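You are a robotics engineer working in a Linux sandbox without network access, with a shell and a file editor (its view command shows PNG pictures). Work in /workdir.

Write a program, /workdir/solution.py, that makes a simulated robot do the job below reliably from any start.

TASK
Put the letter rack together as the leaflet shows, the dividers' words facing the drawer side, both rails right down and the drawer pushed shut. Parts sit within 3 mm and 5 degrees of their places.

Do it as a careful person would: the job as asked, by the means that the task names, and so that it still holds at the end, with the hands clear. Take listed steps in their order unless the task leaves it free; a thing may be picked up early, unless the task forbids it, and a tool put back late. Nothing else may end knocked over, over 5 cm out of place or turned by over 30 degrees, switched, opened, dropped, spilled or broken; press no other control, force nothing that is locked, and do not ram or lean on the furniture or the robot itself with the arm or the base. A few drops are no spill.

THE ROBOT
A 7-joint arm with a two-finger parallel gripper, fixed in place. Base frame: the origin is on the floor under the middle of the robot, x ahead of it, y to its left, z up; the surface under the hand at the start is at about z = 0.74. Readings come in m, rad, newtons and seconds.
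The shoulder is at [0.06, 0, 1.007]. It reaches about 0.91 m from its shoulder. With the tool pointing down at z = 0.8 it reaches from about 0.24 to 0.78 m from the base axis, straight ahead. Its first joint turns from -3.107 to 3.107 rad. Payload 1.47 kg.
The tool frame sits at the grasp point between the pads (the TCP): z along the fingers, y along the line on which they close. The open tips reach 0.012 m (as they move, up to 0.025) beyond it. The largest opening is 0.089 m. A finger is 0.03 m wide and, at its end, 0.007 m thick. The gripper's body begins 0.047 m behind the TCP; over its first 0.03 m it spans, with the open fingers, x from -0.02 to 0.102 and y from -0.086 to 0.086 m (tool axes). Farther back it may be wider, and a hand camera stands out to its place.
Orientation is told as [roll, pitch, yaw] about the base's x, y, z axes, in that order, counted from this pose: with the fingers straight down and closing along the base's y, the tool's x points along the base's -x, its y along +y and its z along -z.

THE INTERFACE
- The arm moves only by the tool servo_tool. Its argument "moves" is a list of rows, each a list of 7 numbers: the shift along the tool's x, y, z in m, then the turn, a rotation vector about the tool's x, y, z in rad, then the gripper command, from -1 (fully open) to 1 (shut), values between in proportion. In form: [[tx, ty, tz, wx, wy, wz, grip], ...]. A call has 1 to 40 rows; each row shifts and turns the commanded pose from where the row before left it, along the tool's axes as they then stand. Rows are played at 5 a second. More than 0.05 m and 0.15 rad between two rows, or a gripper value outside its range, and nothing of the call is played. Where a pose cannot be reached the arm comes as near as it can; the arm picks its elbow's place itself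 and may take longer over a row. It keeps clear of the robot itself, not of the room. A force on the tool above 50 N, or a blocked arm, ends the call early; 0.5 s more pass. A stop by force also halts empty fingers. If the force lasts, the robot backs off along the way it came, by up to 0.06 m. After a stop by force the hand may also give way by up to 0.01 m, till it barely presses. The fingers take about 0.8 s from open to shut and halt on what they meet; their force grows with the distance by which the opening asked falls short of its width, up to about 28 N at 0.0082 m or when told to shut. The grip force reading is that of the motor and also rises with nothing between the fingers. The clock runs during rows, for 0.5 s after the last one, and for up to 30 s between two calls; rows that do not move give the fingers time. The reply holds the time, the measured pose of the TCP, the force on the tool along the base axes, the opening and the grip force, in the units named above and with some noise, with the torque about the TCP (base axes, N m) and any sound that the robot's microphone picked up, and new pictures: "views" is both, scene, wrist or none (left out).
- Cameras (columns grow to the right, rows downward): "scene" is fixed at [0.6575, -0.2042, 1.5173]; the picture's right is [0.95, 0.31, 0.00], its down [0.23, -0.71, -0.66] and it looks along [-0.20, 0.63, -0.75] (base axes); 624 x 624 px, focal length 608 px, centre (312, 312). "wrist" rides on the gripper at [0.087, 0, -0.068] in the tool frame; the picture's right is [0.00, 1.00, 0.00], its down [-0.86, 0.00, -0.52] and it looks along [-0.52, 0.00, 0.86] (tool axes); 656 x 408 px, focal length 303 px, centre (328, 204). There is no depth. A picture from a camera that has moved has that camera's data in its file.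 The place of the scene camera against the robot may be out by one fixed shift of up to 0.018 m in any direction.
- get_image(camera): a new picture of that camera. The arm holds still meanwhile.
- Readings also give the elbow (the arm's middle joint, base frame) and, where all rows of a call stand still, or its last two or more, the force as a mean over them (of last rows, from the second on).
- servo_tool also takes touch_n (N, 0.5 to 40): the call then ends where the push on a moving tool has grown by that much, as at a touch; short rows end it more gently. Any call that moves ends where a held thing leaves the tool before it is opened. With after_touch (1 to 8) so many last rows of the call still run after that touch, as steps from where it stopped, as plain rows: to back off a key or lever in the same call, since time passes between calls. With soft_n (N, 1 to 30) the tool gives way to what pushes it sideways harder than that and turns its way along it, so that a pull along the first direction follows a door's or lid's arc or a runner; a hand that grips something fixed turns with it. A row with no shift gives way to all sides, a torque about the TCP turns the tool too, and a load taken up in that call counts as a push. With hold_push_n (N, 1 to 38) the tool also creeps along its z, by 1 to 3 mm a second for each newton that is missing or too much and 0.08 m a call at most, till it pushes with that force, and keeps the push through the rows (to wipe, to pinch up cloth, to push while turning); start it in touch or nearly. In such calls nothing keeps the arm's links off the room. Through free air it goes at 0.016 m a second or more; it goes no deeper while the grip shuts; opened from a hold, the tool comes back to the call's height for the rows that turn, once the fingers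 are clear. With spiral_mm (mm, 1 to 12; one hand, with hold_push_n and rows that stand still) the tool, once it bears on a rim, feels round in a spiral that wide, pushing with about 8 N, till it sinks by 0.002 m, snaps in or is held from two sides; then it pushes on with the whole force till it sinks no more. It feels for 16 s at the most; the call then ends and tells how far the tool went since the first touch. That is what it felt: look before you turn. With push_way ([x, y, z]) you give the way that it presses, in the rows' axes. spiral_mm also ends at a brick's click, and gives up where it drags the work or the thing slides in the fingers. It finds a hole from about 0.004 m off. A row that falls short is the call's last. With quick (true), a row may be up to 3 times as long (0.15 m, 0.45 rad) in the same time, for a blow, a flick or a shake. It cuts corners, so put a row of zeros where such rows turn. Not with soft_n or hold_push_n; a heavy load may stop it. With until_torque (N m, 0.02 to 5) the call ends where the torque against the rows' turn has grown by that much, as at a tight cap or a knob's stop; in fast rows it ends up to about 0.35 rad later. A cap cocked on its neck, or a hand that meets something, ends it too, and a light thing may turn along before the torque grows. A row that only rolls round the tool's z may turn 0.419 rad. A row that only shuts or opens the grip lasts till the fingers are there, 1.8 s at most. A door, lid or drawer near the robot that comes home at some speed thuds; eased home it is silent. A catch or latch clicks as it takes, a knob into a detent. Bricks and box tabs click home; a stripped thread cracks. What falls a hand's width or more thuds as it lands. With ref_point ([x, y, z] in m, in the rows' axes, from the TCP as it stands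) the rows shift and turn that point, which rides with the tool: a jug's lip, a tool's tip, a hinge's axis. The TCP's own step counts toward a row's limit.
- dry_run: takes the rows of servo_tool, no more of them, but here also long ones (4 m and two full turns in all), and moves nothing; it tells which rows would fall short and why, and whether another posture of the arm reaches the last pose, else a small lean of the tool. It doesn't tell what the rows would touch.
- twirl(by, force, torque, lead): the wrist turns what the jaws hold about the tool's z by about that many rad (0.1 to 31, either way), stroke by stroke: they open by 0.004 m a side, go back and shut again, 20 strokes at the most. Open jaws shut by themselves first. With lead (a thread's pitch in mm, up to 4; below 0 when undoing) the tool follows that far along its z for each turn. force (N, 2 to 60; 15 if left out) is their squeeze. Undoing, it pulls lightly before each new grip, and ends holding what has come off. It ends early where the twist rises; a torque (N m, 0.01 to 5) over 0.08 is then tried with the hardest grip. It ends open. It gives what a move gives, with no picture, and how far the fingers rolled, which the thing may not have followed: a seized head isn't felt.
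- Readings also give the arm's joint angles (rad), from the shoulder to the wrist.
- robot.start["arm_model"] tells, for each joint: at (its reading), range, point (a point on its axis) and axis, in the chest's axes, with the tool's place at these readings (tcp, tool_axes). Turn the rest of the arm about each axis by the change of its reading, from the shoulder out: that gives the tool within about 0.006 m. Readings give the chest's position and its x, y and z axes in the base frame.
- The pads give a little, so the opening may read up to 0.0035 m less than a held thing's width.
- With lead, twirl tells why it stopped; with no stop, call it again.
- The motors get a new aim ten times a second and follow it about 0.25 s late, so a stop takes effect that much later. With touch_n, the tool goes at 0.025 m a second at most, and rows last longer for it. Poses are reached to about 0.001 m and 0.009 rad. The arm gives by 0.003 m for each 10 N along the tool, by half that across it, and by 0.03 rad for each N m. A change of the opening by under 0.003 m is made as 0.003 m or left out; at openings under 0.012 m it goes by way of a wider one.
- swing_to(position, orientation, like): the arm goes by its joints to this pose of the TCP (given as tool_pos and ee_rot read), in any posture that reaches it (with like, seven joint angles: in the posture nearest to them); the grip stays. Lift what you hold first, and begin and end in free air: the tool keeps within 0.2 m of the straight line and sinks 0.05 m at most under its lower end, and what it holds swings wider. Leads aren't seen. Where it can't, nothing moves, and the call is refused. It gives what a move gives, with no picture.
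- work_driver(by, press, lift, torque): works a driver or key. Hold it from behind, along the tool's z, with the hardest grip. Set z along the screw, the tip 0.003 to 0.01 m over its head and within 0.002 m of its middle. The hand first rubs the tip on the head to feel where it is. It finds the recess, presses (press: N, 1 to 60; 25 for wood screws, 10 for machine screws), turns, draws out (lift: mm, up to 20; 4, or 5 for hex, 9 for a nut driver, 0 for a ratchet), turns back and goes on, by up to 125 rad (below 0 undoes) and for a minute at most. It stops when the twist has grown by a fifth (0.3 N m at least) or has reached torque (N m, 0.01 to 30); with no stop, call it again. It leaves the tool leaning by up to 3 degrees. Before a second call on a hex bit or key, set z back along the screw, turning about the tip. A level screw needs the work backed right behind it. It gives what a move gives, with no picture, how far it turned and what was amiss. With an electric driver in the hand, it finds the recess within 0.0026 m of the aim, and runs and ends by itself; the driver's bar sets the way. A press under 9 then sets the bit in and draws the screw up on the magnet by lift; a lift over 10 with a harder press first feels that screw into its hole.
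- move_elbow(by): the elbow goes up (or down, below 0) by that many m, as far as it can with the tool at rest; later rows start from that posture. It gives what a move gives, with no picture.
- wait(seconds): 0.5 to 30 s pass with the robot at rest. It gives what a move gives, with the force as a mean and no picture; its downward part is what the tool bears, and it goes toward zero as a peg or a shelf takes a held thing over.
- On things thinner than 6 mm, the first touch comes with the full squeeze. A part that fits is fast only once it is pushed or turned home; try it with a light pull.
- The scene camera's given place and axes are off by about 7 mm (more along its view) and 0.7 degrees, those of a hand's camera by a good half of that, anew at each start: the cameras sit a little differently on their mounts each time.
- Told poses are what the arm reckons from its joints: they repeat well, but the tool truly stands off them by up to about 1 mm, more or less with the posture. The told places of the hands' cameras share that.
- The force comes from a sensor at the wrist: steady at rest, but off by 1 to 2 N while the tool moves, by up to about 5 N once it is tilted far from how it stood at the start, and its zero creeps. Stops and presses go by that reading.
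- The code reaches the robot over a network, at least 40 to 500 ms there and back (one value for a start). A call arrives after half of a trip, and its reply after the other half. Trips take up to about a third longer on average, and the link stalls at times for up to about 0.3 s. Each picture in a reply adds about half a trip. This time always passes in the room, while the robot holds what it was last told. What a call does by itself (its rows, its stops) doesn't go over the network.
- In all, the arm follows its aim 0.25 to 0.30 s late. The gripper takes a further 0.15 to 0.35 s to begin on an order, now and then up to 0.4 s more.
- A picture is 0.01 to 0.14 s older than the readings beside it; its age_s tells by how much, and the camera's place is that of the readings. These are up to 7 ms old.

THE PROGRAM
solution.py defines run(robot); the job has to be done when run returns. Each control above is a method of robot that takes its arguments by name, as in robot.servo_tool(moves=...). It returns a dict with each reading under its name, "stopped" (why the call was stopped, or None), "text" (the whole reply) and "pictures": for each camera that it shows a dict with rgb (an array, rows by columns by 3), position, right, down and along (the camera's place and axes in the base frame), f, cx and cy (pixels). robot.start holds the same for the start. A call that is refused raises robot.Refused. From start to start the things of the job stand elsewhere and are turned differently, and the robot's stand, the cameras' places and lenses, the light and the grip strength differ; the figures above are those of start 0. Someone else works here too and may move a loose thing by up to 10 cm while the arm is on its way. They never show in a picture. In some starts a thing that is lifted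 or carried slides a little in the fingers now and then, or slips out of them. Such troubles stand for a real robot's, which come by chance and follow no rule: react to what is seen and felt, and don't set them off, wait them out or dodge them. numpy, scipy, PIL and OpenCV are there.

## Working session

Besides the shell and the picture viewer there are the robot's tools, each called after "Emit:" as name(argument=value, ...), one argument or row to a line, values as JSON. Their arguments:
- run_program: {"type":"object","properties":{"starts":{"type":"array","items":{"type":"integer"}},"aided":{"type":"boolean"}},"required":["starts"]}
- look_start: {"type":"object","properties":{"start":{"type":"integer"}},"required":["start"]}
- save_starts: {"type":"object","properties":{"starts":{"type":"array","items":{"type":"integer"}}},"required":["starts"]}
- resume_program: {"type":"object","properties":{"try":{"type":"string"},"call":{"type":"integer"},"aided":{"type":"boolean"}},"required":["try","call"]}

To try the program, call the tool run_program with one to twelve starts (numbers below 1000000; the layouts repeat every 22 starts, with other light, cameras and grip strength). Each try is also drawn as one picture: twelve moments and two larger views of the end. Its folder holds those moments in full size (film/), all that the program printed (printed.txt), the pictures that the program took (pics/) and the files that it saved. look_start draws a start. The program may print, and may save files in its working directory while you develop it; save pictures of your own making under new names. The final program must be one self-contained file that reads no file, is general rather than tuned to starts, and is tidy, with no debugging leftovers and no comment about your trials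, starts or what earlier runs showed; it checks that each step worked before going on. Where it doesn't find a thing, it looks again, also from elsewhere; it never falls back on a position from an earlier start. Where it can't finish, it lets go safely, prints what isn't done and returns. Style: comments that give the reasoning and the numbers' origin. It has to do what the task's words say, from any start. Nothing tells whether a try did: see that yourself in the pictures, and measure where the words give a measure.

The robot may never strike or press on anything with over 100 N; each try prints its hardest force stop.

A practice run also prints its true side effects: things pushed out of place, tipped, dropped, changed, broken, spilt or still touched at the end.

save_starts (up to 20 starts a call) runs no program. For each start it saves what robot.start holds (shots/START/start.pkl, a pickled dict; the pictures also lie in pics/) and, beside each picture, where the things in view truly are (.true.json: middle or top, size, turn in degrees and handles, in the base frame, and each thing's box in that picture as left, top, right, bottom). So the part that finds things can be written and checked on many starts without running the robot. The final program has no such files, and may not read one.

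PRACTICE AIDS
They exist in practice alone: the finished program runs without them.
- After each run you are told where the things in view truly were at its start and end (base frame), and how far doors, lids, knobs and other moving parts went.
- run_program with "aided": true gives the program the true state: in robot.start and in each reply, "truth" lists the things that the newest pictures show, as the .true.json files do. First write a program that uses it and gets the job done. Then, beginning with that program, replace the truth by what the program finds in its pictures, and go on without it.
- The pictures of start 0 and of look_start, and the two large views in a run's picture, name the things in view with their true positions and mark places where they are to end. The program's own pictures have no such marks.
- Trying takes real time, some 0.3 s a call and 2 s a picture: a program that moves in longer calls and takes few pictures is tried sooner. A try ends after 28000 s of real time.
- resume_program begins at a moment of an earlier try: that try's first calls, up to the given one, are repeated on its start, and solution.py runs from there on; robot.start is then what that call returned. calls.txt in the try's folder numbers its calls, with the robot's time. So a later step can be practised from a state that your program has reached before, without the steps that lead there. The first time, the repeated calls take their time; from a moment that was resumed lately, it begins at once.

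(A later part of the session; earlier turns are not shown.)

```bash
cd /workdir && cat src/h_handling.py
```

```text
# ----------------------------------------------------------------------------
# What all parts have in common: taking one, setting it up, and easing it in.
# ----------------------------------------------------------------------------

ENOUGH_ROOM = 5 * MM                          # poses are known to about 1 mm
STEEPEST = 68 * DEG                           # leaning farther, the wrist comes down among the things
BY_EDGES = np.array([2 * MM, 2 * MM, 0.5 * MM, 1 * DEG, 0.5 * DEG, 5 * DEG])


class Handling(Setup):
    def __init__(self, robot):
        super().__init__(robot)
        self.width = 0.0                      # of the load, between the pads

    # -- choosing a hold ------------------------------------------------------

    def clearance(self, tools, opening, part):
        """The room that the bare hand has at some poses, or -1 if it cannot get there."""
        if not all(self.arm.reaches(T) for T in tools):
            return -1.0
        return min(self.room(T, opening, [part], ENOUGH_ROOM) for T in tools)

    def room_to_take(self, part, at, hold):
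        # The last 3 mm down are felt for, so the fingers may come that near to a floor.
        pick, opening = shift(z=3 * MM) @ at @ hold.pose, hold.width + APPROACH
        room = self.clearance([pick, pick @ shift(z=-32 * MM), shift(z=17 * MM) @ pick], opening, part)
        return part.shape.apart(hand_shape(round(opening / MM)), hold.pose, room)

    def room_to_leave(self, part, seat, hold):
        tool = self.base.at @ part.short @ seat @ hold.pose
        return self.clearance([tool, shift(z=50 * MM) @ tool], hold.width + RELEASE, part)

    def choose(self, part, at):
        """A grasp that suits both the part at a pose and one of its seats: the first with
        enough room, else the roomiest, else None."""
        best, most = None, 0.0
        for hold in part.grasps:
            room = self.room_to_take(part, at, hold)
            if room > most:
                room = min(room, max(self.room_to_leave(part, seat, hold) for seat in part.seats))
            if room > most:
                best, most = hold, room
            if most == ENOUGH_ROOM:
                break
        self.most = most #D
        return best

    def holds_toward(self, part, at, rest):
        """The holds that can turn a part from a pose to an attitude, the most upright first."""
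        def lean(hold):
            return max(tilt(T @ hold.pose @ OUTWARD) for T in (at, rest))
        return (hold for hold in sorted(part.holds, key=lean)
                if lean(hold) < STEEPEST and self.room_to_take(part, at, hold) > 3 * MM)

    def resting_place(self, part, hold, stage, rest):
        """A pose on the free table to which a part can be brought by a hold, and from
        which it can be taken on to the next stage; else None."""
        arm = self.arm
        if tilt(rest @ hold.pose @ OUTWARD) > STEEPEST:
            return None
        here = part.place(arm.tool)
        room = self.floor.room([(t.at, t.shape) for t in self.standing([part])])
        spots = self.floor.points[::5, ::5].reshape(-1, 3)
        # Best are 0.11 m of room all round, and 0.4 to 0.55 m from the shoulder, where
        # the hand can lean to any side.
        cost = (0.1 * size(spots - here[:3, 3]) - room(flat(spots)).clip(max=0.11)
                + 0.5 * (abs(abs(flat(spots - arm.shoulder)) - 0.475) - 0.075).clip(0))
        attitude = arm.to_polar(here @ hold.pose)[3:]
        for spot in spots[np.argsort(cost)[:10]]:
            places = [shift(*spot) @ turn(z=yaw * DEG) @ rest for yaw in range(0, 360, 20)]
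            for at in sorted(places, key=lambda T: size(arm.to_polar(T @ hold.pose)[3:] - attitude / 2)):
                if (room(flat(carry(at, part.shape.bounds.corners))).min() > 25 * MM
                        and self.room_to_take(part, at, hold) > 3 * MM
                        and self.goes_on(part, at, stage)):
                    return at
        return None

    def goes_on(self, part, at, stage):
        if stage == 0:
            return self.choose(part, at) is not None
        return any(any(self.holds_toward(part, at, rest)) for nearer, rest in part.rests if nearer < stage)

    # -- taking and leaving ---------------------------------------------------

    def inspect(self, part, hold):
        """Measure a part from two sides just before it is taken. Gives the first view."""
        arm, views = self.arm, []
        arm.open_to(hold.width + APPROACH)
        aside = min((shift(y=y, z=-0.11) for y in (-0.09, 0.09)),
                    key=lambda T: arm.bearing((part.at @ hold.pose @ T)[:3, 3])[1])
        for offset in (aside, shift(z=-0.07)):
            goal = self.within_reach(part.at @ hold.pose @ offset)
            while self.room(goal, arm.opening) < 12 * MM:
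                goal = self.within_reach(shift(z=10 * MM) @ goal)
            self.travel(goal)
            views.append(self.look())
            if self.measure(part, views, self.leeway(part), 0.68) < 0.55:
                self.lose(part)
                raise Trouble(f"the {part.name} is not where it was")
        return views[0]

    def take(self, part, hold):
        arm = self.arm
        goal = part.at @ hold.pose
        if not arm.feel(goal @ shift(z=-35 * MM), goal) and size((arm.tool - goal)[:3, 3]) > 3 * MM:
            self.lose(part)
            raise Trouble(f"the fingers met something at the {part.name}")
        arm.open_to(0)
        self.width, self.askew = hold.width, False
        print(f"  took {part.name}: opening {arm.opening / MM:.1f}", arm.force, between(goal, arm.tool) / UNITS) #D
        if not self.grips():
            self.lose(part)
            raise Trouble(f"the fingers missed the {part.name}")
        # The pads centre and square the part; the other ways it stays as it stood.
        astray = between(goal, arm.tool) * [1, 0, 1, 0, 1, 0]
        part.at, part.held = inverse(hold.pose @ step(astray)), True

    def grips(self):
        """Whether the opening suits the load; the pads give by up to 3.5 mm."""
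        return -4 * MM < self.arm.opening - self.width < 2 * MM

    def lift(self, part):
        self.waiting.pop(part, None)
        if not self.arm.nudge(18 * MM * UP, pace=4 * MM):
            raise Trouble(f"the {part.name} did not come up ({self.arm.stopped})")

    def let_go(self, part):
        self.arm.open_to(self.width + RELEASE)
        part.at, part.held = part.place(self.arm.tool), False

    def withdraw(self, distance=60 * MM):
        self.arm.move(self.within_reach(self.arm.aim @ shift(z=-distance)), pace=10 * MM)

    def set_up(self, part):
        """Take a part that has fallen, or stands where no grasp suits, by the hold that
        brings it nearest to standing upright on the free table."""
        for stage, rest in part.rests:
            for hold in islice(self.holds_toward(part, part.at, rest), 3):
                if self.resting_place(part, hold, stage, rest) is not None:
                    print(f"  set up: stage {stage} width {hold.width / MM:.0f}", hold.pose[:3, 3] / MM, self.arm.to_polar(part.at @ hold.pose)) #D
                    self.inspect(part, hold)
                    self.take(part, hold)
                    self.askew = True
                    return self.lift(part)
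        self.lose(part)
        raise Trouble(f"the hand cannot get at the {part.name}")

    def set_down(self, part):
        """Stand the load on the table, where it comes level and can be measured afresh."""
        arm, hold = self.arm, Hold(inverse(part.at), self.width)
        places = (self.resting_place(part, hold, stage, rest) for stage, rest in part.rests)
        at = next((place for place in places if place is not None), None)
        if at is None:
            raise Trouble(f"there is no room to set the {part.name} down")
        print("  set down at", at[:3, 3], tilt(at) / DEG, arm.to_polar(at @ hold.pose)) #D
        self.travel(shift(z=45 * MM) @ at @ hold.pose)
        if abs(hold.pose[2, 1]) > 0.9:
            # Held by its edges, a board may sag, and on its end it falls at 2.5 degrees.
            grip = shift(*carry(hold.pose, [0, 0, 20 * MM]))
            sags = [grip @ turn(z=angle * DEG) @ inverse(grip) for angle in sorted(range(-15, 16, 3), key=abs)]
            self.measure(part, [self.look()], BY_EDGES, 0.65, sags)
        goal = at @ inverse(part.at)
        arm.feel(shift(z=35 * MM) @ goal)
        arm.rest()
        touched = not arm.feel(shift(z=-15 * MM) @ goal, force=3, pace=2 * MM)
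        print("  set down", between(at, part.place(arm.tool)) / UNITS, arm.force - arm.free_force) #D
        if not (touched and self.grips()):
            raise Trouble(f"the {part.name} did not meet the table")
        self.let_go(part)
        part.at = shift(z=(at - part.at)[2, 3]) @ part.at
        self.unsure = True
        self.withdraw()

    # -- putting in -----------------------------------------------------------

    def seat_for(self, part):
        """Of the held part's like seats, the roomiest, and of those the least turn away."""
        hold, spin = Hold(inverse(part.at), self.width), self.arm.to_polar(self.arm.aim)[5]
        return max(part.seats, key=lambda seat: (self.room_to_leave(part, seat, hold),
                                                 -abs(self.arm.to_polar(self.hand_for(part, seat))[5] - spin)))

    def hand_for(self, part, place):
        """The tool's pose that puts the held part at a pose in the base's frame."""
        return self.base.at @ place @ inverse(part.at)

    def off(self, part, place):
        """How far (mm, degrees) a part is from a pose in the base's frame."""
        target = self.base.at @ place
        return between(target, part.place(self.arm.tool) if part.held else part.like(target)) / UNITS

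    def measure_base(self, views):
        self.base.at = levelled(self.base.at, self.table)
        # Close pictures are blurred, so that as few as a third of the edges may count as clear.
        if self.measure(self.base, views, AGAIN, 0.55) < 0.3:
            self.lose(self.base)
            raise Trouble("the base is not where it was")

    def sight(self, part):
        """Measure the held part and the base in one picture, so that the errors of the
        camera and of the arm cancel between them."""
        views, taken = [self.look()], part.at
        order = [1, 0, 2, 4, 3, 5] if part is self.drawer else slice(None)
        share = self.eyes.fit({part: HELD[order]}, views)[0]
        firm, part.at = part.at, taken
        slid = self.measure(part, views, SLID[order], 1, [shift(z=-sag * MM) for sag in range(0, 25, 4)])
        sag = -between(taken, part.at)[2]
        # A board is seen edge on, so its sag is known only to 3 mm.
        if slid < share + 0.08 or sag < (4.5 if self.width < 10 * MM else 1) * MM:
            part.at, slid, sag = firm, share, 0
        print(f"    sight {share:.2f} sag {sag / MM:.1f}") #D
        if not self.grips() or slid < 0.3 or sag > 10 * MM:
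            raise Trouble(f"the {part.name} has slid in the fingers")
        self.measure_base(views)

    def line_up(self, part, place, point, axes):
        """Bring the held part to a pose on the base, with a point of it (mm) exactly
        right along the base's axes that are named."""
        arm = self.arm
        self.travel(shift(z=35 * MM) @ self.hand_for(part, place))
        self.sight(part)
        if not arm.feel(shift(z=30 * MM) @ self.hand_for(part, place),
                        shift(z=4 * MM) @ self.hand_for(part, place), force=4):
            raise Trouble(f"the {part.name} was stopped on its way down")
        self.sight(part)
        if not arm.trim(self.hand_for(part, place), carry(self.base.at @ place, np.array(point) * MM),
                        self.base.at[:3, axes].T):
            raise Trouble(f"the {part.name} was stopped near its place")

    def ease_in(self, part, way, distance, slides, force=3):
        """Advance the held part along way. Where it bears on a rim with that force, keep
        a light push and slide it aside (mm, in the base's axes) until the push goes."""
        arm = self.arm
        goal = shift(*distance * way) @ arm.aim
        if arm.feel(goal, force=force, pace=1 * MM) and arm.push(way) < force - 1.5:
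            return
        left = max(0.0, (goal[:3, 3] - arm.aim[:3, 3]) @ way)
        slides, slide, push = iter(slides), np.zeros(3), 0
        # From about 9 N on the base would be dragged along.
        while self.grips() and size(arm.force - arm.free_force) < 9:
            if push < 2:
                left = max(0.0, left - 1 * MM)
            else:
                slide = next(slides, None)
                if slide is None:
                    break
            aside = self.base.at[:3, :3] @ slide * MM
            if not arm.move(shift(*aside - left * way) @ goal, pace=0.5 * MM, rest=2):
                break
            push = arm.push(way)
            print(f"    left {left / MM:.1f} push {push:.1f} slide {slide}", arm.force - arm.free_force) #D
            if left == 0 and push < 1.5:
                return
        raise Trouble(f"the {part.name} does not find its way in")

    def in_place(self, part):
        """Within the task's 3 mm and 5 degrees, with some kept back for the error of looking."""
        miss = self.off(part, part.seats[0])
        return size(miss[:3]) < 2.5 and size(miss[3:]) < 3.5

    def check(self, part, views):
        """Look whether a part that was let go is in its place."""
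        self.seats.pop(part, None)
        part.at = self.base.at @ part.seats[0]
        self.measure_base(views)
        part.at = self.base.at @ part.seats[0]
        share = self.eyes.fit({part: SEATED / 4}, views)[0]
        print(f"  CHECK {part.name} {share:.2f}", self.off(part, part.seats[0])) #D
        if share < 0.4 or not self.in_place(part):
            self.lose(part)
            raise Trouble(f"the {part.name} is not in its place")
        self.seats[part] = part.seats[0]
```

```bash
cd /workdir && cat src/i_job.py src/z_dev.py w/drill.py
```

```text
# ----------------------------------------------------------------------------
# The leaflet's steps 2 to 8.
# ----------------------------------------------------------------------------

MOST_STEPS = 150                              # the job takes about 25 if nothing goes wrong
MOST_MISHAPS = 8                              # with any one part


class Job(Handling):
    def __init__(self, robot):
        super().__init__(robot)
        self.tray_shift = np.zeros(3)         # how far the hand has slid the dividers' tray
        self.finished = False

    def fetch(self, part):
        """Take a part for putting it in; if no grasp suits as it stands, set it up first."""
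        unread = part in self.dividers and part not in self.read
        if unread:
            self.face_robot(part)
        if part is self.cup:
            self.square_cup()
        hold = self.choose(part, part.at) if tilt(part.at) < TOPPLED else None
        if hold is None:
            return self.set_up(part)
        print(f"  room {self.most / MM:.1f}", self.arm.to_polar(part.at @ hold.pose)) #D
        view = self.inspect(part, hold)
        if unread and not self.read_words(part, view):
            return
        self.take(part, hold)
        self.lift(part)

    # -- dividers -------------------------------------------------------------

    def read_words(self, divider, view):
        """Find the face with the words, which run just under the top. If that is not the
        -y face, turn the divider's pose round and tell that it was wrong."""
        side = np.sign(carry(inverse(divider.at), self.eyes.camera(view)[:3, 3])[1])
        top = divider.shape.skin[:, 2].max() / MM
        band = np.stack(np.meshgrid(np.arange(-28, 29), 3 * side, top - np.arange(8, 22)), -1)[0]
        points = carry(divider.at, band * MM)
        seen = self.eyes.in_sight(view, points.reshape(-1, 3), self.things)
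        if seen.mean() < 0.5:
            raise Trouble(f"the face of the {divider.name} is hidden")
        # Letters change within 3 mm along the line; a shadow or a gleam hardly does.
        grey = np.log(sample(view.rgb, self.eyes.project(view, points)[0])[..., 1])
        ripple = np.abs(grey - ndimage.median_filter(grey, (9, 1))).ravel()[seen]
        print(f"  words {np.percentile(ripple, 90):.3f} seen {seen.mean():.2f} side {side}") #D
        as_thought = (np.percentile(ripple, 90) > 0.06) == (side < 0)
        if not as_thought:
            divider.at = divider.at @ turn(z=np.pi)
        self.read.add(divider)
        return as_thought

    def shift_tray(self, way):
        """Slide the dividers' tray by the nearest divider in it."""
        arm = self.arm
        handle = min(self.waiting, key=lambda divider: arm.bearing(divider.at[:3, 3])[1])
        holds = [hold._replace(pose=shift(z=-6 * MM) @ hold.pose) for hold in handle.grasps]
        hold = max(holds, key=lambda each: (self.room_to_take(handle, handle.at, each),
                                            -abs(arm.to_polar(handle.at @ each.pose)[5])))
        self.inspect(handle, hold)
        self.take(handle, hold)
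        start = arm.aim
        arm.nudge(way, pace=4 * MM)
        print("  tray shifted", way / MM, arm.stopped, arm.force, arm.reply["wrist_torque"], arm.opening) #D
        self.let_go(handle)
        gone = (arm.aim - start)[:3, 3] * [1, 1, 0]
        self.tray_shift += gone
        for thing in (self.trays[0], *self.waiting):
            if thing is not handle:
                thing.at = shift(*gone) @ thing.at
        self.withdraw()
        spin = arm.to_polar(arm.aim)[5]
        views = [self.look_at(carry(self.trays[0].at, 0.05 * UP), 0.32, each, 0.3) for each in (spin, 0)]
        for divider in self.waiting:
            if self.measure(divider, views, UPRIGHT, 0.68) < 0.55:
                self.lose(divider)

    def put_divider(self, divider):
        arm, slot = self.arm, divider.seats[0]

        def corner_at(depth, short=5, slant=5 * DEG):
            """One corner of the tab goes in first, short of the slot's end."""
            return slot @ shift((40 - short) * MM, 0, (TAB - depth) * MM) @ turn(y=slant) @ shift(-40 * MM)

        self.line_up(divider, corner_at(-3), (40, 0, 0), [1])
        self.ease_in(divider, -UP, 5.5 * MM, [(0, y, 0) for y in (2, -2, 3.5, -3.5, 5, -5)])
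        # The other corner meets the base when this one is 7 mm in, whether the divider has slid or not.
        arm.feel(shift(z=-10 * MM) @ arm.aim, force=3, pace=1 * MM)
        print("  down", self.off(divider, corner_at(7)), bool(arm.stopped), arm.force - arm.free_force) #D
        arm.nudge(2.5 * MM * UP)
        # With the low corner against the slot's end, the other one is sure to clear its own.
        lengthwise = self.base.at[:3, 0]
        if arm.feel(shift(*12 * MM * lengthwise) @ arm.aim, force=3, pace=1 * MM):
            raise Trouble(f"the {divider.name} is not in its slot")
        print("  at the end", self.off(divider, corner_at(4.5, 0)), bool(arm.stopped), arm.force - arm.free_force) #D
        felt = shift(*1.5 * MM * lengthwise) @ arm.aim @ inverse(self.hand_for(divider, corner_at(4.5, 0)))
        path = [corner_at(4.5, 0), corner_at(5, 0, 0), slot @ shift(z=-3 * MM)]
        arm.feel(*[felt @ self.hand_for(divider, place) for place in path], force=13, pace=1.5 * MM)
        print("  in", self.off(divider, slot), felt[2, 3] / MM, bool(arm.stopped), arm.force - arm.free_force) #D
        # Caught on the slot's rim, it would stand 7 mm high.
        if self.off(divider, slot)[2] - felt[2, 3] / MM > 3.5 or not self.grips():
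            raise Trouble(f"the {divider.name} does not go down")
        self.let_go(divider)
        self.withdraw()
        self.check(divider, [self.look()])

    # -- rails ----------------------------------------------------------------

    def put_rail(self, rail):
        arm, seat = self.arm, self.seat_for(rail)
        self.line_up(rail, shift(z=33 * MM) @ seat, (0, 0, 0), [0, 1])
        # At 28 mm over its seat it enters the dividers' notches, at 14 mm they enter its
        # own. Those are chamfered, so a firmer push centres it.
        self.ease_in(rail, -UP, 10 * MM, [(x, 0, 0) for x in (2, -2, 3.5, -3.5, 5, -5)])
        self.ease_in(rail, -UP, 14 * MM, [(0, y, 0) for y in (2, -2, 4, -4, 6, -6)], force=7)
        print("  in", self.off(rail, rail.short @ seat), arm.stopped, arm.force - arm.free_force) #D
        self.let_go(rail)
        arm.nudge(25 * MM * UP, pace=8 * MM)
        # It mostly drops by itself; the shut fingers press it right down.
        arm.open_to(0)
        above = arm.aim
        arm.feel(shift(z=-24 * MM) @ above, force=12, pace=1.5 * MM)
        tips = carry(inverse(self.base.at) @ arm.tool, hand_shape(0).skin)[:, 2].min() / MM #D
        print("  pressed", tips - BASE_TOP - RAIL_TOP, bool(arm.stopped), arm.force - arm.free_force) #D
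        arm.move(above, shift(z=50 * MM) @ above, pace=12 * MM)
        self.check(rail, [self.look()])

    # -- drawer ---------------------------------------------------------------

    def drawer_in_mouth(self):
        x, y, z = self.off(self.drawer, DRAWER_SEAT)[:3]
        return abs(x) < 3 and -65 < y < 3 and abs(z) < 5

    def put_drawer(self, drawer):
        """Slide the drawer half way in; from there it has to be pushed."""
        arm = self.arm
        # Its back end starts 4 mm off the opening, in the middle of its 1 mm of play in height.
        self.line_up(drawer, DRAWER_SEAT @ shift(0, -84 * MM, 0.5 * MM), (0, DRAWER_BACK, 0), [0, 2])
        inward, lined = self.base.at[:3, 1], arm.aim
        try:
            self.ease_in(drawer, inward, 10 * MM,
                         [(0, 0, 1.5), (0, 0, -1.5), (2, 0, -1.5), (2, 0, 1.5), (-2, 0, 1.5), (-2, 0, -1.5)])
            print("  entered", self.off(drawer, DRAWER_SEAT), arm.force - arm.free_force) #D
            arm.nudge(30 * MM * inward, pace=2 * MM, soft_n=2, touch_n=8)
            arm.aim = arm.tool
            print("  in", self.off(drawer, DRAWER_SEAT), bool(arm.stopped), arm.force - arm.free_force) #D
            if self.off(drawer, DRAWER_SEAT)[1] < -58 or not self.grips():
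                raise Trouble("the drawer does not go in")
        except Trouble:
            # Lifted from here, it would pry up the base.
            arm.move(shift(*-4 * MM * inward) @ lined, pace=2 * MM)
            raise
        self.let_go(drawer)
        arm.nudge(45 * MM * UP, pace=10 * MM)

    def shut_drawer(self, drawer):
        """Push on the front plate with a fingertip on each side of the knob."""
        arm = self.arm
        inward, shut = self.base.at[:3, 1], self.base.at @ DRAWER_SEAT
        pushes = [grasp(0, DRAWER_FACE - 5 - 15, 13, 28, spin).pose for spin in (90, -90)]
        push = max(pushes, key=lambda T: (self.clearance([shut @ T], 28 * MM, drawer),
                                          -abs(arm.to_polar(shut @ T)[5] - arm.to_polar(arm.aim)[5])))
        arm.open_to(28 * MM)
        behind = shut @ shift(y=(self.off(drawer, DRAWER_SEAT)[1] - 8) * MM) @ push
        self.travel(shift(z=45 * MM) @ behind)
        if not arm.feel(behind):
            self.lose(drawer)
            raise Trouble("the fingers met something in front of the drawer")
        arm.feel(shift(*4 * MM * inward) @ shut @ push, force=4, pace=2 * MM)
        print("  shut", between(shut, arm.tool @ inverse(push)) / UNITS, bool(arm.stopped), arm.force - arm.free_force) #D
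        back = shift(*-8 * MM * inward) @ arm.aim
        arm.move(back, shift(z=70 * MM) @ back, pace=10 * MM)
        self.check(drawer, [self.look_at_front()])

    def look_at_front(self):
        front = carry(self.base.at, np.array([MOUTH_X / 2, -BASE_Y, BASE_TOP]) * MM)
        return self.look_from(front, 0.28, -self.base.at[:3, 1])

    def find_drawer(self, drawer):
        """Most of the drawer may be hidden in the base, so that is tried first."""
        if size(drawer.last - (self.base.at @ DRAWER_SEAT)[:3, 3]) < 0.08:
            views = [self.look_at_front()]
            self.measure_base(views)
            drawer.at = self.base.at @ DRAWER_SEAT
            outs = [shift(y=-out * MM) for out in range(0, 66, 5)]
            if self.measure(drawer, views, SEATED / [4, 1, 4, 2, 4, 4], 0.75, outs) > 0.55:
                return
            drawer.at = None
        self.find(drawer)

    # -- pen cup --------------------------------------------------------------

    def square_cup(self):
        """The cup is round, so its x is chosen: outward if it stands, upward if it lies."""
        at = self.cup.at
        toward = UP if size(at[:2, 2]) > TOPPLED else (at[:3, 3] - self.arm.shoulder) * [1, 1, 0]
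        self.cup.at = at @ turn(z=np.angle(flat(toward @ at[:3, :3])))

    def put_cup(self, cup):
        arm, seat = self.arm, self.seat_for(cup)
        self.line_up(cup, shift(z=(RECESS_DEPTH + 4) * MM) @ seat, (0, 0, 0), [0, 1])
        self.ease_in(cup, -UP, 5.5 * MM, [(4, 0, 0), (0, 4, 0), (-4, 0, 0), (0, -4, 0)])
        arm.feel(shift(z=-10 * MM) @ arm.aim, force=4, pace=1 * MM)
        print("  in", self.off(cup, seat), bool(arm.stopped), arm.force - arm.free_force) #D
        if not self.grips():
            raise Trouble("the pen cup has left the fingers")
        self.let_go(cup)
        self.withdraw(70 * MM)
        self.check(cup, [self.look()])

    # -- the whole job --------------------------------------------------------

    def check_all(self):
        """A last look from two sides, which also leaves the hand high above the rack."""
        self.arm.open_to(FULL_OPENING)
        views = [self.look_at_front(), self.look_from(carry(self.base.at, 0.07 * UP), 0.32, self.base.at[:3, 0])]
        for part in self.parts:
            self.check(part, views)
        self.finished = True

    def next_step(self):
        """The next thing to do, with its arguments. The parts go in in the leaflet's order."""
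        lost = [thing for thing in self.things if thing.at is None and thing not in self.seats]
        part = self.next_part
        if self.floor is None:
            return self.find_all,
        if lost:
            if lost[0] is self.trays[0]:
                return self.place_tray,
            return self.find_drawer if lost[0] is self.drawer else self.find, lost[0]
        if self.unsure:
            return self.review,
        if part is None:
            return self.check_all,
        if part.held:
            put = (self.put_divider if part in self.dividers else self.put_rail if part in self.rails
                   else self.put_drawer if part is self.drawer else self.put_cup)
            return self.set_down if self.askew else put, part
        if self.in_place(part):
            return self.seats.update, {part: part.seats[0]}
        if part is self.drawer and self.drawer_in_mouth():
            return self.shut_drawer, part
        if part in self.dividers and any(rail in self.seats for rail in self.rails):
            raise Trouble(f"the rails hold the {part.name} down")
        if self.pulls < MOST_PULLS and self.drawer not in self.seats and self.cramped():
            return self.bring_base,
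        if part in self.waiting:
            if self.arm.bearing(part.at[:3, 3])[1] > UPRIGHT_REACH + 2 * MM:
                way = self.tray_pull()
                # The first 6 mm only take up the play of the divider in its groove.
                return self.shift_tray, way * (1 + 6 * MM / size(way))
            # The tray has to end within 5 cm of where it stood.
            if size(self.tray_shift) > 35 * MM and self.dividers[1] in self.seats:
                return self.shift_tray, -self.tray_shift
        return self.fetch, part

    def back_off(self):
        """After a mishap: note what has left the hand, and draw back."""
        arm = self.arm
        arm.move(rest=3)
        self.askew = True
        if self.load and self.grips():
            arm.move(self.within_reach(shift(z=40 * MM) @ arm.aim), pace=5 * MM)
            return
        if self.load:
            self.lose(self.load)
        self.unsure = True
        if arm.opening > 2 * MM:
            arm.open_to(min(arm.opening + RELEASE, FULL_OPENING))
        if self.lowest(arm.aim) < RACK_TOP:
            self.withdraw(40 * MM)

    def work(self):
        mishaps = Counter()
        for _ in range(MOST_STEPS):
            try:
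                action, *arguments = self.next_step()
                self.announce(action, arguments) #D
                action(*arguments)
            except (Trouble, self.arm.robot.Refused) as trouble:
                print("Mishap:", trouble)
                # A search that fails has already looked everywhere.
                mishaps[len(self.seats)] += 3 if "to be seen" in str(trouble) else 1
                self.back_off()
            if self.finished or mishaps[len(self.seats)] >= MOST_MISHAPS:
                return

    def give_up(self):
        """Put down what is held, take the hand clear, and tell what is missing."""
        part = self.load
        if part:
            try:
                self.set_down(part)
            except Trouble:
                self.arm.feel(shift(z=-self.lowest(self.arm.aim)) @ self.arm.aim, force=3)
                self.let_go(part)
                self.withdraw()
        self.rise()
        missing = [part.name for part in self.parts if part not in self.seats]
        print("Not done:", "not seen in place: " + ", ".join(missing) if missing else "the last check")


def run(robot):
    job = Job(robot)
    job.work()
    if not job.finished:
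        job.give_up()


import pickle, sys, time, traceback, builtins, glob, os
_log=open('dev.txt','w'); _calls=[]; _print=builtins.print
np.set_printoptions(linewidth=200,suppress=True,precision=3)
def print(*a):
    _print('%3d'%len(_calls),*a,file=_log,flush=True)
class _Robot:
    def __init__(s,r): s.r=r; s.start=r.start; s.Refused=r.Refused
    def __getattr__(s,n):
        def f(**k):
            r=getattr(s.r,n)(**k); _calls.append((n,k,r)); return r
        return f
_run=run; _jobs=[]; _init=Job.__init__; _fits=[]
def _i(s,r):
    if r.start['t']>0:
        st=pickle.load(open('/workdir/shots/0/start.pkl','rb'))
        r.start={**st,**r.start,'pictures':st['pictures']}
    _init(s,r); _jobs.append(s)
Job.__init__=_i
_look=Job.look
def _l(s):
    v=_look(s); v.call=len(_calls); return v
_lose=Job.lose
def _lo(s,t):
    print('  LOSE',t.name,'held' if t.held else '', None if t.at is None else (t.place(s.arm.tool)[:3,3]-[0,0,s.table])/MM); _lose(s,t)
Job.lose=_lo
Job.look=_l
_fit=Eyes.fit
def _f(s,loose,views,*a,**k):
    before={t.name:(None if t.at is None else t.at.copy(),t.held) for t in s.things}
    q=_fit(s,loose,views,*a,**k)
    _fits.append(dict(call=len(_calls),views=[v.call for v in views],loose={t.name:l for t,l in loose.items()},before=before,after={t.name:(None if t.at is None else t.at.copy(),t.held) for t in s.things},seats={t.name:v for t,v in s.things[0].riders.items()},mount=s.mount.copy(),q=q,args=(a,k)))
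    return q
Eyes.fit=_f
def run(robot):
    t0=time.time()
    try: _run(_Robot(robot))
    except Exception: print(traceback.format_exc()); _print('CRASH')
    j=_jobs[0]
    print('real %.0f cpu %.0f sim %.0f'%(time.time()-t0,time.process_time(),j.arm.reply['t']),'FINISHED' if j.finished else 'unfinished')
    pickle.dump(dict(start=robot.start,calls=_calls,fits=_fits,wood=j.wood,lens=j.eyes.lens,things={t.name:(t.at,t.held) for t in j.things}),open('log.pkl','wb'))
exec(open('/workdir/w/state.py').read())
def _do(s,action,a):
    r=s.arm.reply
    pickle.dump(dump_state(s),open('check_%.1f_%d.pkl'%(r['t'],round(r['tool_pos'][0]*1e4)),'wb'))
    print('STEP',action.__name__,*[getattr(x,'name',x) for x in a if not isinstance(x,dict)],'t',r['t'])
Job.announce=_do
_w=Job.work
def _work(s):
    r=s.arm.robot.start
    if r['t']>0:
        hits=glob.glob('/workdir/runs/*/check_%.1f_%d.pkl'%(r['t'],round(r['tool_pos'][0]*1e4)))
        if not hits:
            run_,call_=open('/workdir/w/resume.txt').read().split()
            t_=[l.split()[-1] for l in open(f'/workdir/runs/{run_}/dev.txt') if 'STEP' in l and l.split()[0]==call_][-1]
            hits=glob.glob(f'/workdir/runs/{run_}/check_{float(t_):.1f}_*.pkl')
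        c=pickle.load(open(sorted(hits)[0],'rb'))
        print('resumed',sorted(hits)[0],r['t'],between(c['arm']['aim'],s.arm.tool)/UNITS)
        load_state(s,c)
    _w(s)
Job.work=_work
if os.path.exists('/workdir/w/drill.py'): exec(open('/workdir/w/drill.py').read())
_seed=int(os.getcwd().split('start')[-1].split('_')[0])
_rng=np.random.default_rng(_seed)
_names=['blue divider','green divider','yellow divider','red divider','first rail','second rail','drawer','pen cup']
_todo={_names[k]:_rng.uniform(0.05,1) for k in _rng.choice(8,3,replace=False)}
print('DRILL',_todo)
_travel=Job.travel
def _tr(self,goal):
    p=self.load
    if p and p.name in _todo and not self.askew and (self.arm.robot.start['t']==0 or 0):
        path=self.route(goal); k=max(1,int(_todo.pop(p.name)*len(path)))
        self.arm.feel(*path[:k],force=8,pace=35*MM)
        self.arm.open_to(self.width+5*MM); self.arm.open_to(0)
        print('DROP',p.name,k,len(path),(p.place(self.arm.tool)[:3,3]-[0,0,self.table])/MM)
        raise Trouble('the held thing left the tool')
    _travel(self,goal)
Job.travel=_tr
```

```bash
cd /workdir && cat src/f_bench.py
```

```text
# ----------------------------------------------------------------------------
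# The bench: what stands where, how to find it, and how to get round it.
# ----------------------------------------------------------------------------

TABLE = 0.74                                  # the table's height, as the task gives it
RACK_TOP = 0.175                              # the tallest divider ends 164 mm above it
HIGH = TABLE + 0.35                           # where the hand may swing freely
TOPPLED = 6 * DEG                             # a standing divider has up to 3 degrees of play

# An edge fit finds a thing from 2 or 3 mm off; these starts widen that to 10 mm or 4 degrees.
ROUND_ABOUT = [shift(radius * MM * np.cos(angle), radius * MM * np.sin(angle)) @ turn(z=yaw * DEG)
               for radius, count, yaws in ((0, 1, [0]), (4, 6, [0, 3, -3]), (8, 12, [0]))
               for yaw in yaws for angle in np.arange(count) * 2 * np.pi / count]
# A board's long edges fit wherever it is along its length, so there it may be farther off.
ROUND_ABOUT += [shift(sign * x * MM) for x in (12, 16, 20, 24) for sign in (1, -1)]


class Bench:
    def __init__(self, robot):
        self.arm = Arm(robot)
        self.eyes = Eyes(robot.start["pictures"]["wrist"], self.arm.tool)
        self.wood = self.floor = None
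        self.table = TABLE
        # The scene camera is aimed at the work, which tells where to look first.
        scene = robot.start["pictures"]["scene"]
        way = np.array(scene["along"])
        self.ahead = self.arm.bearing(scene["position"] + way * (TABLE - scene["position"][2]) / way[2])[0]
        self.middle = self.arm.radial(self.ahead, 0.55, TABLE)[:3, 3]

        rail, tray = rail_shape(), tray_shape()
        self.base = Thing("base", base_shape())
        self.dividers = [make_divider(colour, y) for colour, y in zip(DIVIDER_TOPS, SLOT_YS)]
        self.rails = [make_rail(name, rail, x) for name, x in zip(("first rail", "second rail"), RAIL_XS)]
        self.drawer, self.cup = make_drawer(), make_cup()
        self.trays = [Thing("divider tray", tray), Thing("fittings tray", tray)]
        self.parts = [*self.dividers, *self.rails, self.drawer, self.cup]         # in the leaflet's order
        self.things = self.eyes.things = [self.base, *self.parts, *self.trays]
        self.seats = self.base.riders         # the parts that are in their places
        self.waiting = {}                     # the dividers that are in their tray, with their poses on it
        self.read = set()                     # the dividers whose words are known to be on the -y face
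        self.unsure = False                   # whether things may have moved unseen
        self.askew = False                    # whether the load may have moved in the fingers

    @property
    def load(self):
        return next((part for part in self.parts if part.held), None)

    @property
    def next_part(self):
        return self.load or next((part for part in self.parts if part not in self.seats), None)

    def lose(self, thing):
        """Note that a thing has to be looked for, round the place where it was."""
        if thing.at is not None:
            thing.last = thing.place(self.arm.tool)[:3, 3]
        thing.at, thing.held = None, False
        self.read.discard(thing)

    def standing(self, spare=()):
        """The things that are known to be on the table, but for the spared ones."""
        return [t for t in self.things if t.at is not None and not t.held and t not in spare]

    # -- getting about --------------------------------------------------------

    def room(self, tool, opening, spare=(), limit=20 * MM):
        """The least gap between the hand with its load and all else but the spared things."""
        moving = [(tool, hand_shape(round(opening / MM)))]
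        moving += [(tool @ t.at, t.shape) for t in self.things if t.held and t not in spare]
        for place, shape in moving:
            limit = min(limit, carry(place, shape.skin)[:, 2].min() - self.table)
            for thing in self.standing(spare):
                limit = thing.shape.apart(shape, inverse(thing.at) @ place, limit)
        return limit

    def lowest(self, tool):
        """The height over the table of the lowest point of the hand and its load."""
        shapes = [(tool, hand_shape(0))] + [(tool @ t.at, t.shape) for t in self.things if t.held]
        return min(carry(place, shape.skin)[:, 2].min() for place, shape in shapes) - self.table

    def raised(self, polar, z):
        """The same polar pose at another height, drawn in until it is within reach."""
        polar = np.r_[polar[:2], z, polar[3:]]
        while self.arm.slack(self.arm.from_polar(polar)) < 6 * MM and polar[1] > 0.3:
            polar[1] -= 5 * MM
        return polar

    def within_reach(self, T):
        polar = self.arm.to_polar(T)
        return self.arm.from_polar(self.raised(polar, polar[2]))

    def routes(self, start, end, levels):
        """Ways between two polar poses: at each level direct, or round a corner."""
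        for level in levels:
            up, down = self.raised(start, max(level, start[2])), self.raised(end, max(level, end[2]))
            for turning, drawing in ((0.5, 0.5), (0.7, 0), (1, 0), (0.3, 1), (0, 1)):
                corner = up + (down - up) * [turning, drawing, 1, 0.5, 0.5, drawing]
                stops = [start, up, self.raised(corner, max(up[2], down[2])), down, end]
                path = []
                for a, b in zip(stops, stops[1:]):
                    # Rows of 25 mm or 0.12 rad at most, the arc round the shoulder included.
                    count = int(np.ceil(size((b - a) * [0.7, 1, 1, 0.25, 0.25, 0.22]) / 0.025))
                    path += [self.arm.from_polar(a + (b - a) * (k + 1) / count) for k in range(count)]
                yield path

    def route(self, goal):
        """A free way to a pose. Things may have been moved unseen, so the empty hand goes
        far only above everything. A load is carried no higher than it has to be."""
        arm = self.arm
        change = between(arm.aim, goal)
        level = min(arm.aim[2, 3], goal[2, 3])
        far = size(change[:3]) > 0.13 or size(change[3:]) > 0.5
        if far and not self.load or self.unsure or any(thing.at is None for thing in self.things):
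            level = max(T[2, 3] + RACK_TOP + 5 * MM - self.lowest(T) for T in (arm.aim, goal))
        # A load that has slid may hang 25 mm lower than is known.
        margin = (45 if self.load and self.askew else 20) * MM
        ends = [(T, self.room(T, arm.opening, limit=margin) - 1.5 * MM) for T in (arm.aim, goal)]

        def free(T):
            """The ends may be tight; from there on the gap has to grow."""
            needed = min(margin, *(room + 0.3 * size((T - end)[:2, 3]) for end, room in ends))
            return arm.slack(T) > 2 * MM and self.room(T, arm.opening, limit=margin) >= needed

        for path in self.routes(arm.to_polar(arm.aim), arm.to_polar(goal), level + 0.003 * np.arange(10) ** 2):
            if all(map(free, path)):
                return path
        raise Trouble("there is no free way for the hand")

    def travel(self, goal):
        """Go to a pose. Down among the things, or with a load, the hand feels its way."""
        arm = self.arm
        for wary, stretch in groupby(self.route(goal), lambda T: bool(self.load) or self.lowest(T) < RACK_TOP):
            if not (arm.feel(*stretch, force=8, pace=35 * MM) if wary else arm.move(*stretch, pace=35 * MM)):
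                self.unsure = "left the tool" not in arm.stopped
                raise Trouble(f"the hand was stopped on its way ({arm.stopped})")

    def rise(self):
        """Go straight up, out of everything's way."""
        self.arm.move(self.within_reach(shift(z=max(0, HIGH - self.arm.aim[2, 3])) @ self.arm.aim))

    # -- looking --------------------------------------------------------------

    def look(self):
        self.arm.rest(views="wrist")
        view = View(self.arm.reply["pictures"]["wrist"], self.arm.tool, self.arm.opening)
        return view if self.wood is None else view.balance(self.wood)

    def viewpoint(self, point, distance, spin, lean):
        """The tool's pose that has the point in the picture, clear of the fingers and their
        load. They lean outward by lean, or by as much more as the reach demands."""
        direction, out = self.arm.bearing(point)
        in_hand = carry(self.eyes.lens, distance * np.array([0.45 * bool(self.load), -0.1, 1]))
        for extra in np.arange(0, 0.9, 0.05):
            goal = self.arm.from_polar([direction, out, point[2], 0, -lean - extra, spin]) @ shift(*-in_hand)
            if self.arm.slack(goal) > 20 * MM:
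                break
        return self.within_reach(shift(z=max(0, RACK_TOP + 5 * MM - self.lowest(goal))) @ goal)

    def look_at(self, point, distance, spin=0.0, lean=0.0):
        self.travel(self.viewpoint(point, distance, spin, lean))
        return self.look()

    def look_from(self, point, distance, side):
        """A picture of a point, with the camera as far to one side of it as it can get."""
        goals = [self.viewpoint(point, distance, spin, lean)
                 for spin in np.arange(-2.4, 2.5, 0.3) for lean in (0, 0.2)]
        goals = [T for T in goals if self.arm.bearing(T[:3, 3])[1] > 0.27]
        self.travel(max(goals, key=lambda T: (T @ self.eyes.lens)[:3, 3] @ side))
        return self.look()

    def look_round(self, point, distance, spins):
        """Pictures of a point from several sides, beginning with the nearest."""
        spin = self.arm.to_polar(self.arm.aim)[5]
        return [self.look_at(point, distance, each) for each in sorted(spins, reverse=bool(spin > 0))]

    def survey(self, distance=0.68):
        """Three pictures of the table, side by side, from high enough to clear all on it."""
        start = self.arm.bearing(self.arm.tool[:3, 3])[0]
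        views = []
        for offset in sorted((-0.5, 0.0, 0.5), reverse=bool(start > self.ahead)):
            point = self.arm.radial(self.ahead + offset, distance, self.table)[:3, 3]
            views.append(self.look_at(point, 0.44, lean=0.6))
        if self.wood is None:
            # The middle rows of these pictures show mostly bare table.
            self.wood = np.median(np.concatenate([v.raw[200:300, 220:440].reshape(-1, 3) for v in views]), 0)
        return [view.balance(self.wood) for view in views]

    # -- finding --------------------------------------------------------------

    def footings(self, thing):
        """The heights (mm) at which a thing may stand, its usual one first."""
        if thing not in self.parts:
            return [0]
        return [TRAY_FLOOR + (thing in self.dividers), 0, BASE_TOP - RECESS_DEPTH]

    def leeway(self, thing):
        if tilt(thing.at) > TOPPLED:
            return ANYHOW / 3
        return UPRIGHT if thing in self.dividers + self.rails else STANDING

    def upright_guesses(self, thing, views, middle, reach, footings, tries=3):
        """Poses, with their scores, in which a thing may stand round middle."""
        twins = [t for t in self.standing([thing]) if t.shape is thing.shape]
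        guesses = []
        for footing in footings:
            level = np.r_[middle[:2], self.table + footing * MM]
            for place, score in self.eyes.search(thing.shape, views, level, reach, tries + len(twins)):
                if score > 0.2 and all(size(place[:2, 3] - twin.at[:2, 3]) > 15 * MM for twin in twins):
                    guesses.append((place, score))
        # Dividers hide much of the base, but the first of them tells where it is.
        for rider, seat in list(thing.riders.items())[:1]:
            for place, score in self.upright_guesses(rider, views, middle, reach + 0.06, [seat[2, 3] / MM], 1):
                guesses += [(place @ turn(z=flip) @ inverse(seat), score) for flip in (0, np.pi)]
        return guesses

    def all_guesses(self, thing, views, middle, reach):
        """The same for a thing that may also have fallen, the likeliest first."""
        guesses = self.upright_guesses(thing, views, middle, reach, self.footings(thing))
        if thing in self.parts:
            masks = [self.floor.mask(view) for view in views]
            guesses += self.eyes.hunt(thing.shape, views, masks, self.floor.space(middle, reach), 4)
        return sorted(guesses, key=lambda guess: -guess[1])

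    def confirm(self, thing, views, guesses, leeway=None):
        """Fit each guess to the edges and keep the best, if it is good. True finds have
        shares of 0.7 and more and scores from 0.4; false ones stay under half of that."""
        before, found = thing.at, []
        for thing.at, score in guesses:
            loose = {thing: self.leeway(thing) if leeway is None else leeway}
            share = self.eyes.fit(loose, views, (6, 4, 3, 2, 1.5))[0]
            found.append((score, share, thing.at))
        # A fit that is half good may have caught on the neighbours of the right edges.
        for score, share, thing.at in sorted(found, key=lambda entry: -entry[1])[:1]:
            if 0.25 < share < 0.65 and leeway is not ROUGH:
                found.append((score, self.measure(thing, views, self.leeway(thing), 0.65), thing.at))
        score, share, thing.at = max(found, key=lambda entry: entry[0] * entry[1], default=(0, 0, None))
        print(f"  confirm {thing.name}: {np.round(sorted(m * q for m, q, _ in found)[:-5:-1], 2)} {score:.2f} {share:.2f}") #D
        if score * share < (0.3 if thing is self.base and not self.seats else 0.22) or share < 0.5:
            thing.at = before
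            return False
        return True

    def spot(self, thing, views, middle, reach, tries=3, leeway=None):
        """Search the views for a thing that stands as usual round middle."""
        guesses = self.upright_guesses(thing, views, middle, reach, self.footings(thing)[:1], tries)
        return self.confirm(thing, views, guesses, leeway)

    def measure(self, thing, views, leeway, enough, starts=ROUND_ABOUT):
        """Fit a thing from its known pose and, while too few edges agree, from poses round
        about it. Gives the share of those that agree."""
        known, found = thing.at, []
        for start in starts:
            thing.at = known @ start
            share = self.eyes.fit({thing: leeway}, views)[0]
            # Each doubt of the known pose has to be earned.
            found.append((share - 0.1 * bool(found), share, thing.at))
            if share > enough:
                break
        _, share, thing.at = max(found, key=lambda entry: entry[0])
        print(f"    measure {thing.name} {share:.2f} ({len(found)}: {found[0][1]:.2f})", between(known, thing.at) / UNITS) #D
        return share

    def calibrate(self, views):
        """Find how the camera sits on the hand from views of the base from all round."""
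        leeway = STANDING + [0, 0, 2 * MM, 0, 0, 0]
        self.base.at = levelled(self.base.at, TABLE)
        share = self.eyes.fit({self.base: leeway}, views, (10, 8, 6, 4, 3, 2, 1.5, 1.5), calibrate=True)[0]
        print(f"  calibrate {share:.2f} {np.round(self.eyes.mount / MM, 1)} table {self.base.at[2, 3]:.4f}") #D
        if share < 0.7:
            self.eyes.mount = np.zeros(7)
            self.lose(self.base)
            raise Trouble("the pictures of the base do not agree")
        self.table = self.middle[2] = self.base.at[2, 3]

    def find_all(self):
        """Find the base, calibrate the camera on it, then find the trays and what they hold."""
        self.arm.unwind(HIGH)
        views = self.survey()
        if not any(self.spot(self.base, [view], self.middle, 0.35, 2, ROUGH)
                   for view in (views[1], views[0], views[2])):
            views = self.survey(0.55)
            if not any(self.spot(self.base, [view], self.middle, 0.45, 3, ROUGH) for view in views):
                raise Trouble("the base is not to be seen")
        rounds = self.look_round(carry(self.base.at, [0, 0, BASE_TOP * MM]), 0.34, (-1.9, 0, 1.9))
        self.calibrate(views + rounds)
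        # Seen from the robot, the dividers are left of the base, the other parts right.
        direction = self.arm.bearing(self.base.at[:3, 3])[0]
        left, right = (self.arm.radial(direction + side, 0.66, self.table)[:3, 3] for side in (0.5, -0.5))
        tray = self.trays[1]
        # In the second round it is known what hides what.
        for thing in [tray, *self.parts] * 2:
            if thing.at is None:
                inside = thing not in self.dividers and tray.at is not None
                thing.last = left if thing in self.dividers else tray.at[:3, 3] if inside else right
                self.spot(thing, views, thing.last, 0.16 if inside else 0.25)
        self.floor = Floor(self.eyes, views + rounds, self.middle)

    def hints(self, thing):
        """Where to look for a lost thing: where it was, then where a survey suggests."""
        points = [thing.last]
        yield thing.last
        for place, _ in self.all_guesses(thing, self.survey(0.6), self.middle, 0.5):
            if len(points) < 3 and all(size((place[:3, 3] - point)[:2]) > 0.08 for point in points):
                points.append(place[:3, 3])
                yield points[-1]

    def find(self, thing):
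        if not self.load:
            self.arm.open_to(FULL_OPENING)
        for point in self.hints(thing):
            views = self.look_round(np.r_[point[:2], self.table + 30 * MM], 0.36, (-1.8, 0, 1.8))
            guesses = self.all_guesses(thing, views, point, 0.2)
            if self.confirm(thing, views, guesses, ANYHOW if thing in self.parts else STANDING):
                break
        else:
            raise Trouble(f"the {thing.name} is not to be seen")
        print(f"  found {thing.name}", (thing.at[:3, 3] - thing.last) / MM, (thing.at[2, 3] - self.table) / MM, tilt(thing.at) / DEG) #D
        if tilt(thing.at) < TOPPLED / 2:
            thing.at = levelled(thing.at, thing.at[2, 3])
        if thing in self.waiting:
            self.follow(thing)

    def face_robot(self, part):
        """Of a flat part's two like poses, take the one whose -y side is toward the robot."""
        if part.at[:2, 1] @ (part.at[:2, 3] - self.arm.shoulder[:2]) < 0:
            part.at = part.at @ turn(z=np.pi)

    def in_tray(self, divider):
        """Whether a divider stands at the height of its tray's grooves."""
        return tilt(divider.at) < TOPPLED and abs((divider.at[2, 3] - self.table) / MM - TRAY_FLOOR - 1) < 3.5

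    def place_tray(self):
        """The dividers' tray hardly shows against the table, but it lies under their row,
        with its middle 12 mm behind theirs."""
        row = [divider for divider in self.dividers if self.in_tray(divider)] or self.dividers
        self.face_robot(row[0])
        middle = np.mean([divider.at[:2, 3] for divider in row], 0)
        tray = self.trays[0]
        tray.at = shift(*middle, self.table) @ turn(z=heading(row[0].at)) @ shift(y=12 * MM)
        self.waiting = {divider: inverse(tray.at) @ divider.at for divider in row}

    def follow(self, divider):
        """A divider that has moved but still stands in its groove has taken the tray along."""
        tray = self.trays[0]
        expected = tray.at @ self.waiting[divider]
        if not self.in_tray(divider):
            del self.waiting[divider]
        elif size((divider.at - expected)[:2, 3]) > 10 * MM:
            tray.at = levelled(divider.like(expected) @ inverse(self.waiting[divider]), self.table)
            self.unsure = True

    def review(self):
        """Look whether all things still are where they were."""
        if not self.load:
            self.rise()
            self.arm.unwind(HIGH)
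        views = self.survey(0.62)
        self.unsure = False
        for thing in self.standing([*self.seats, self.trays[0]]):
            if self.measure(thing, views, self.leeway(thing), 0.6) < 0.55:
                self.lose(thing)
```

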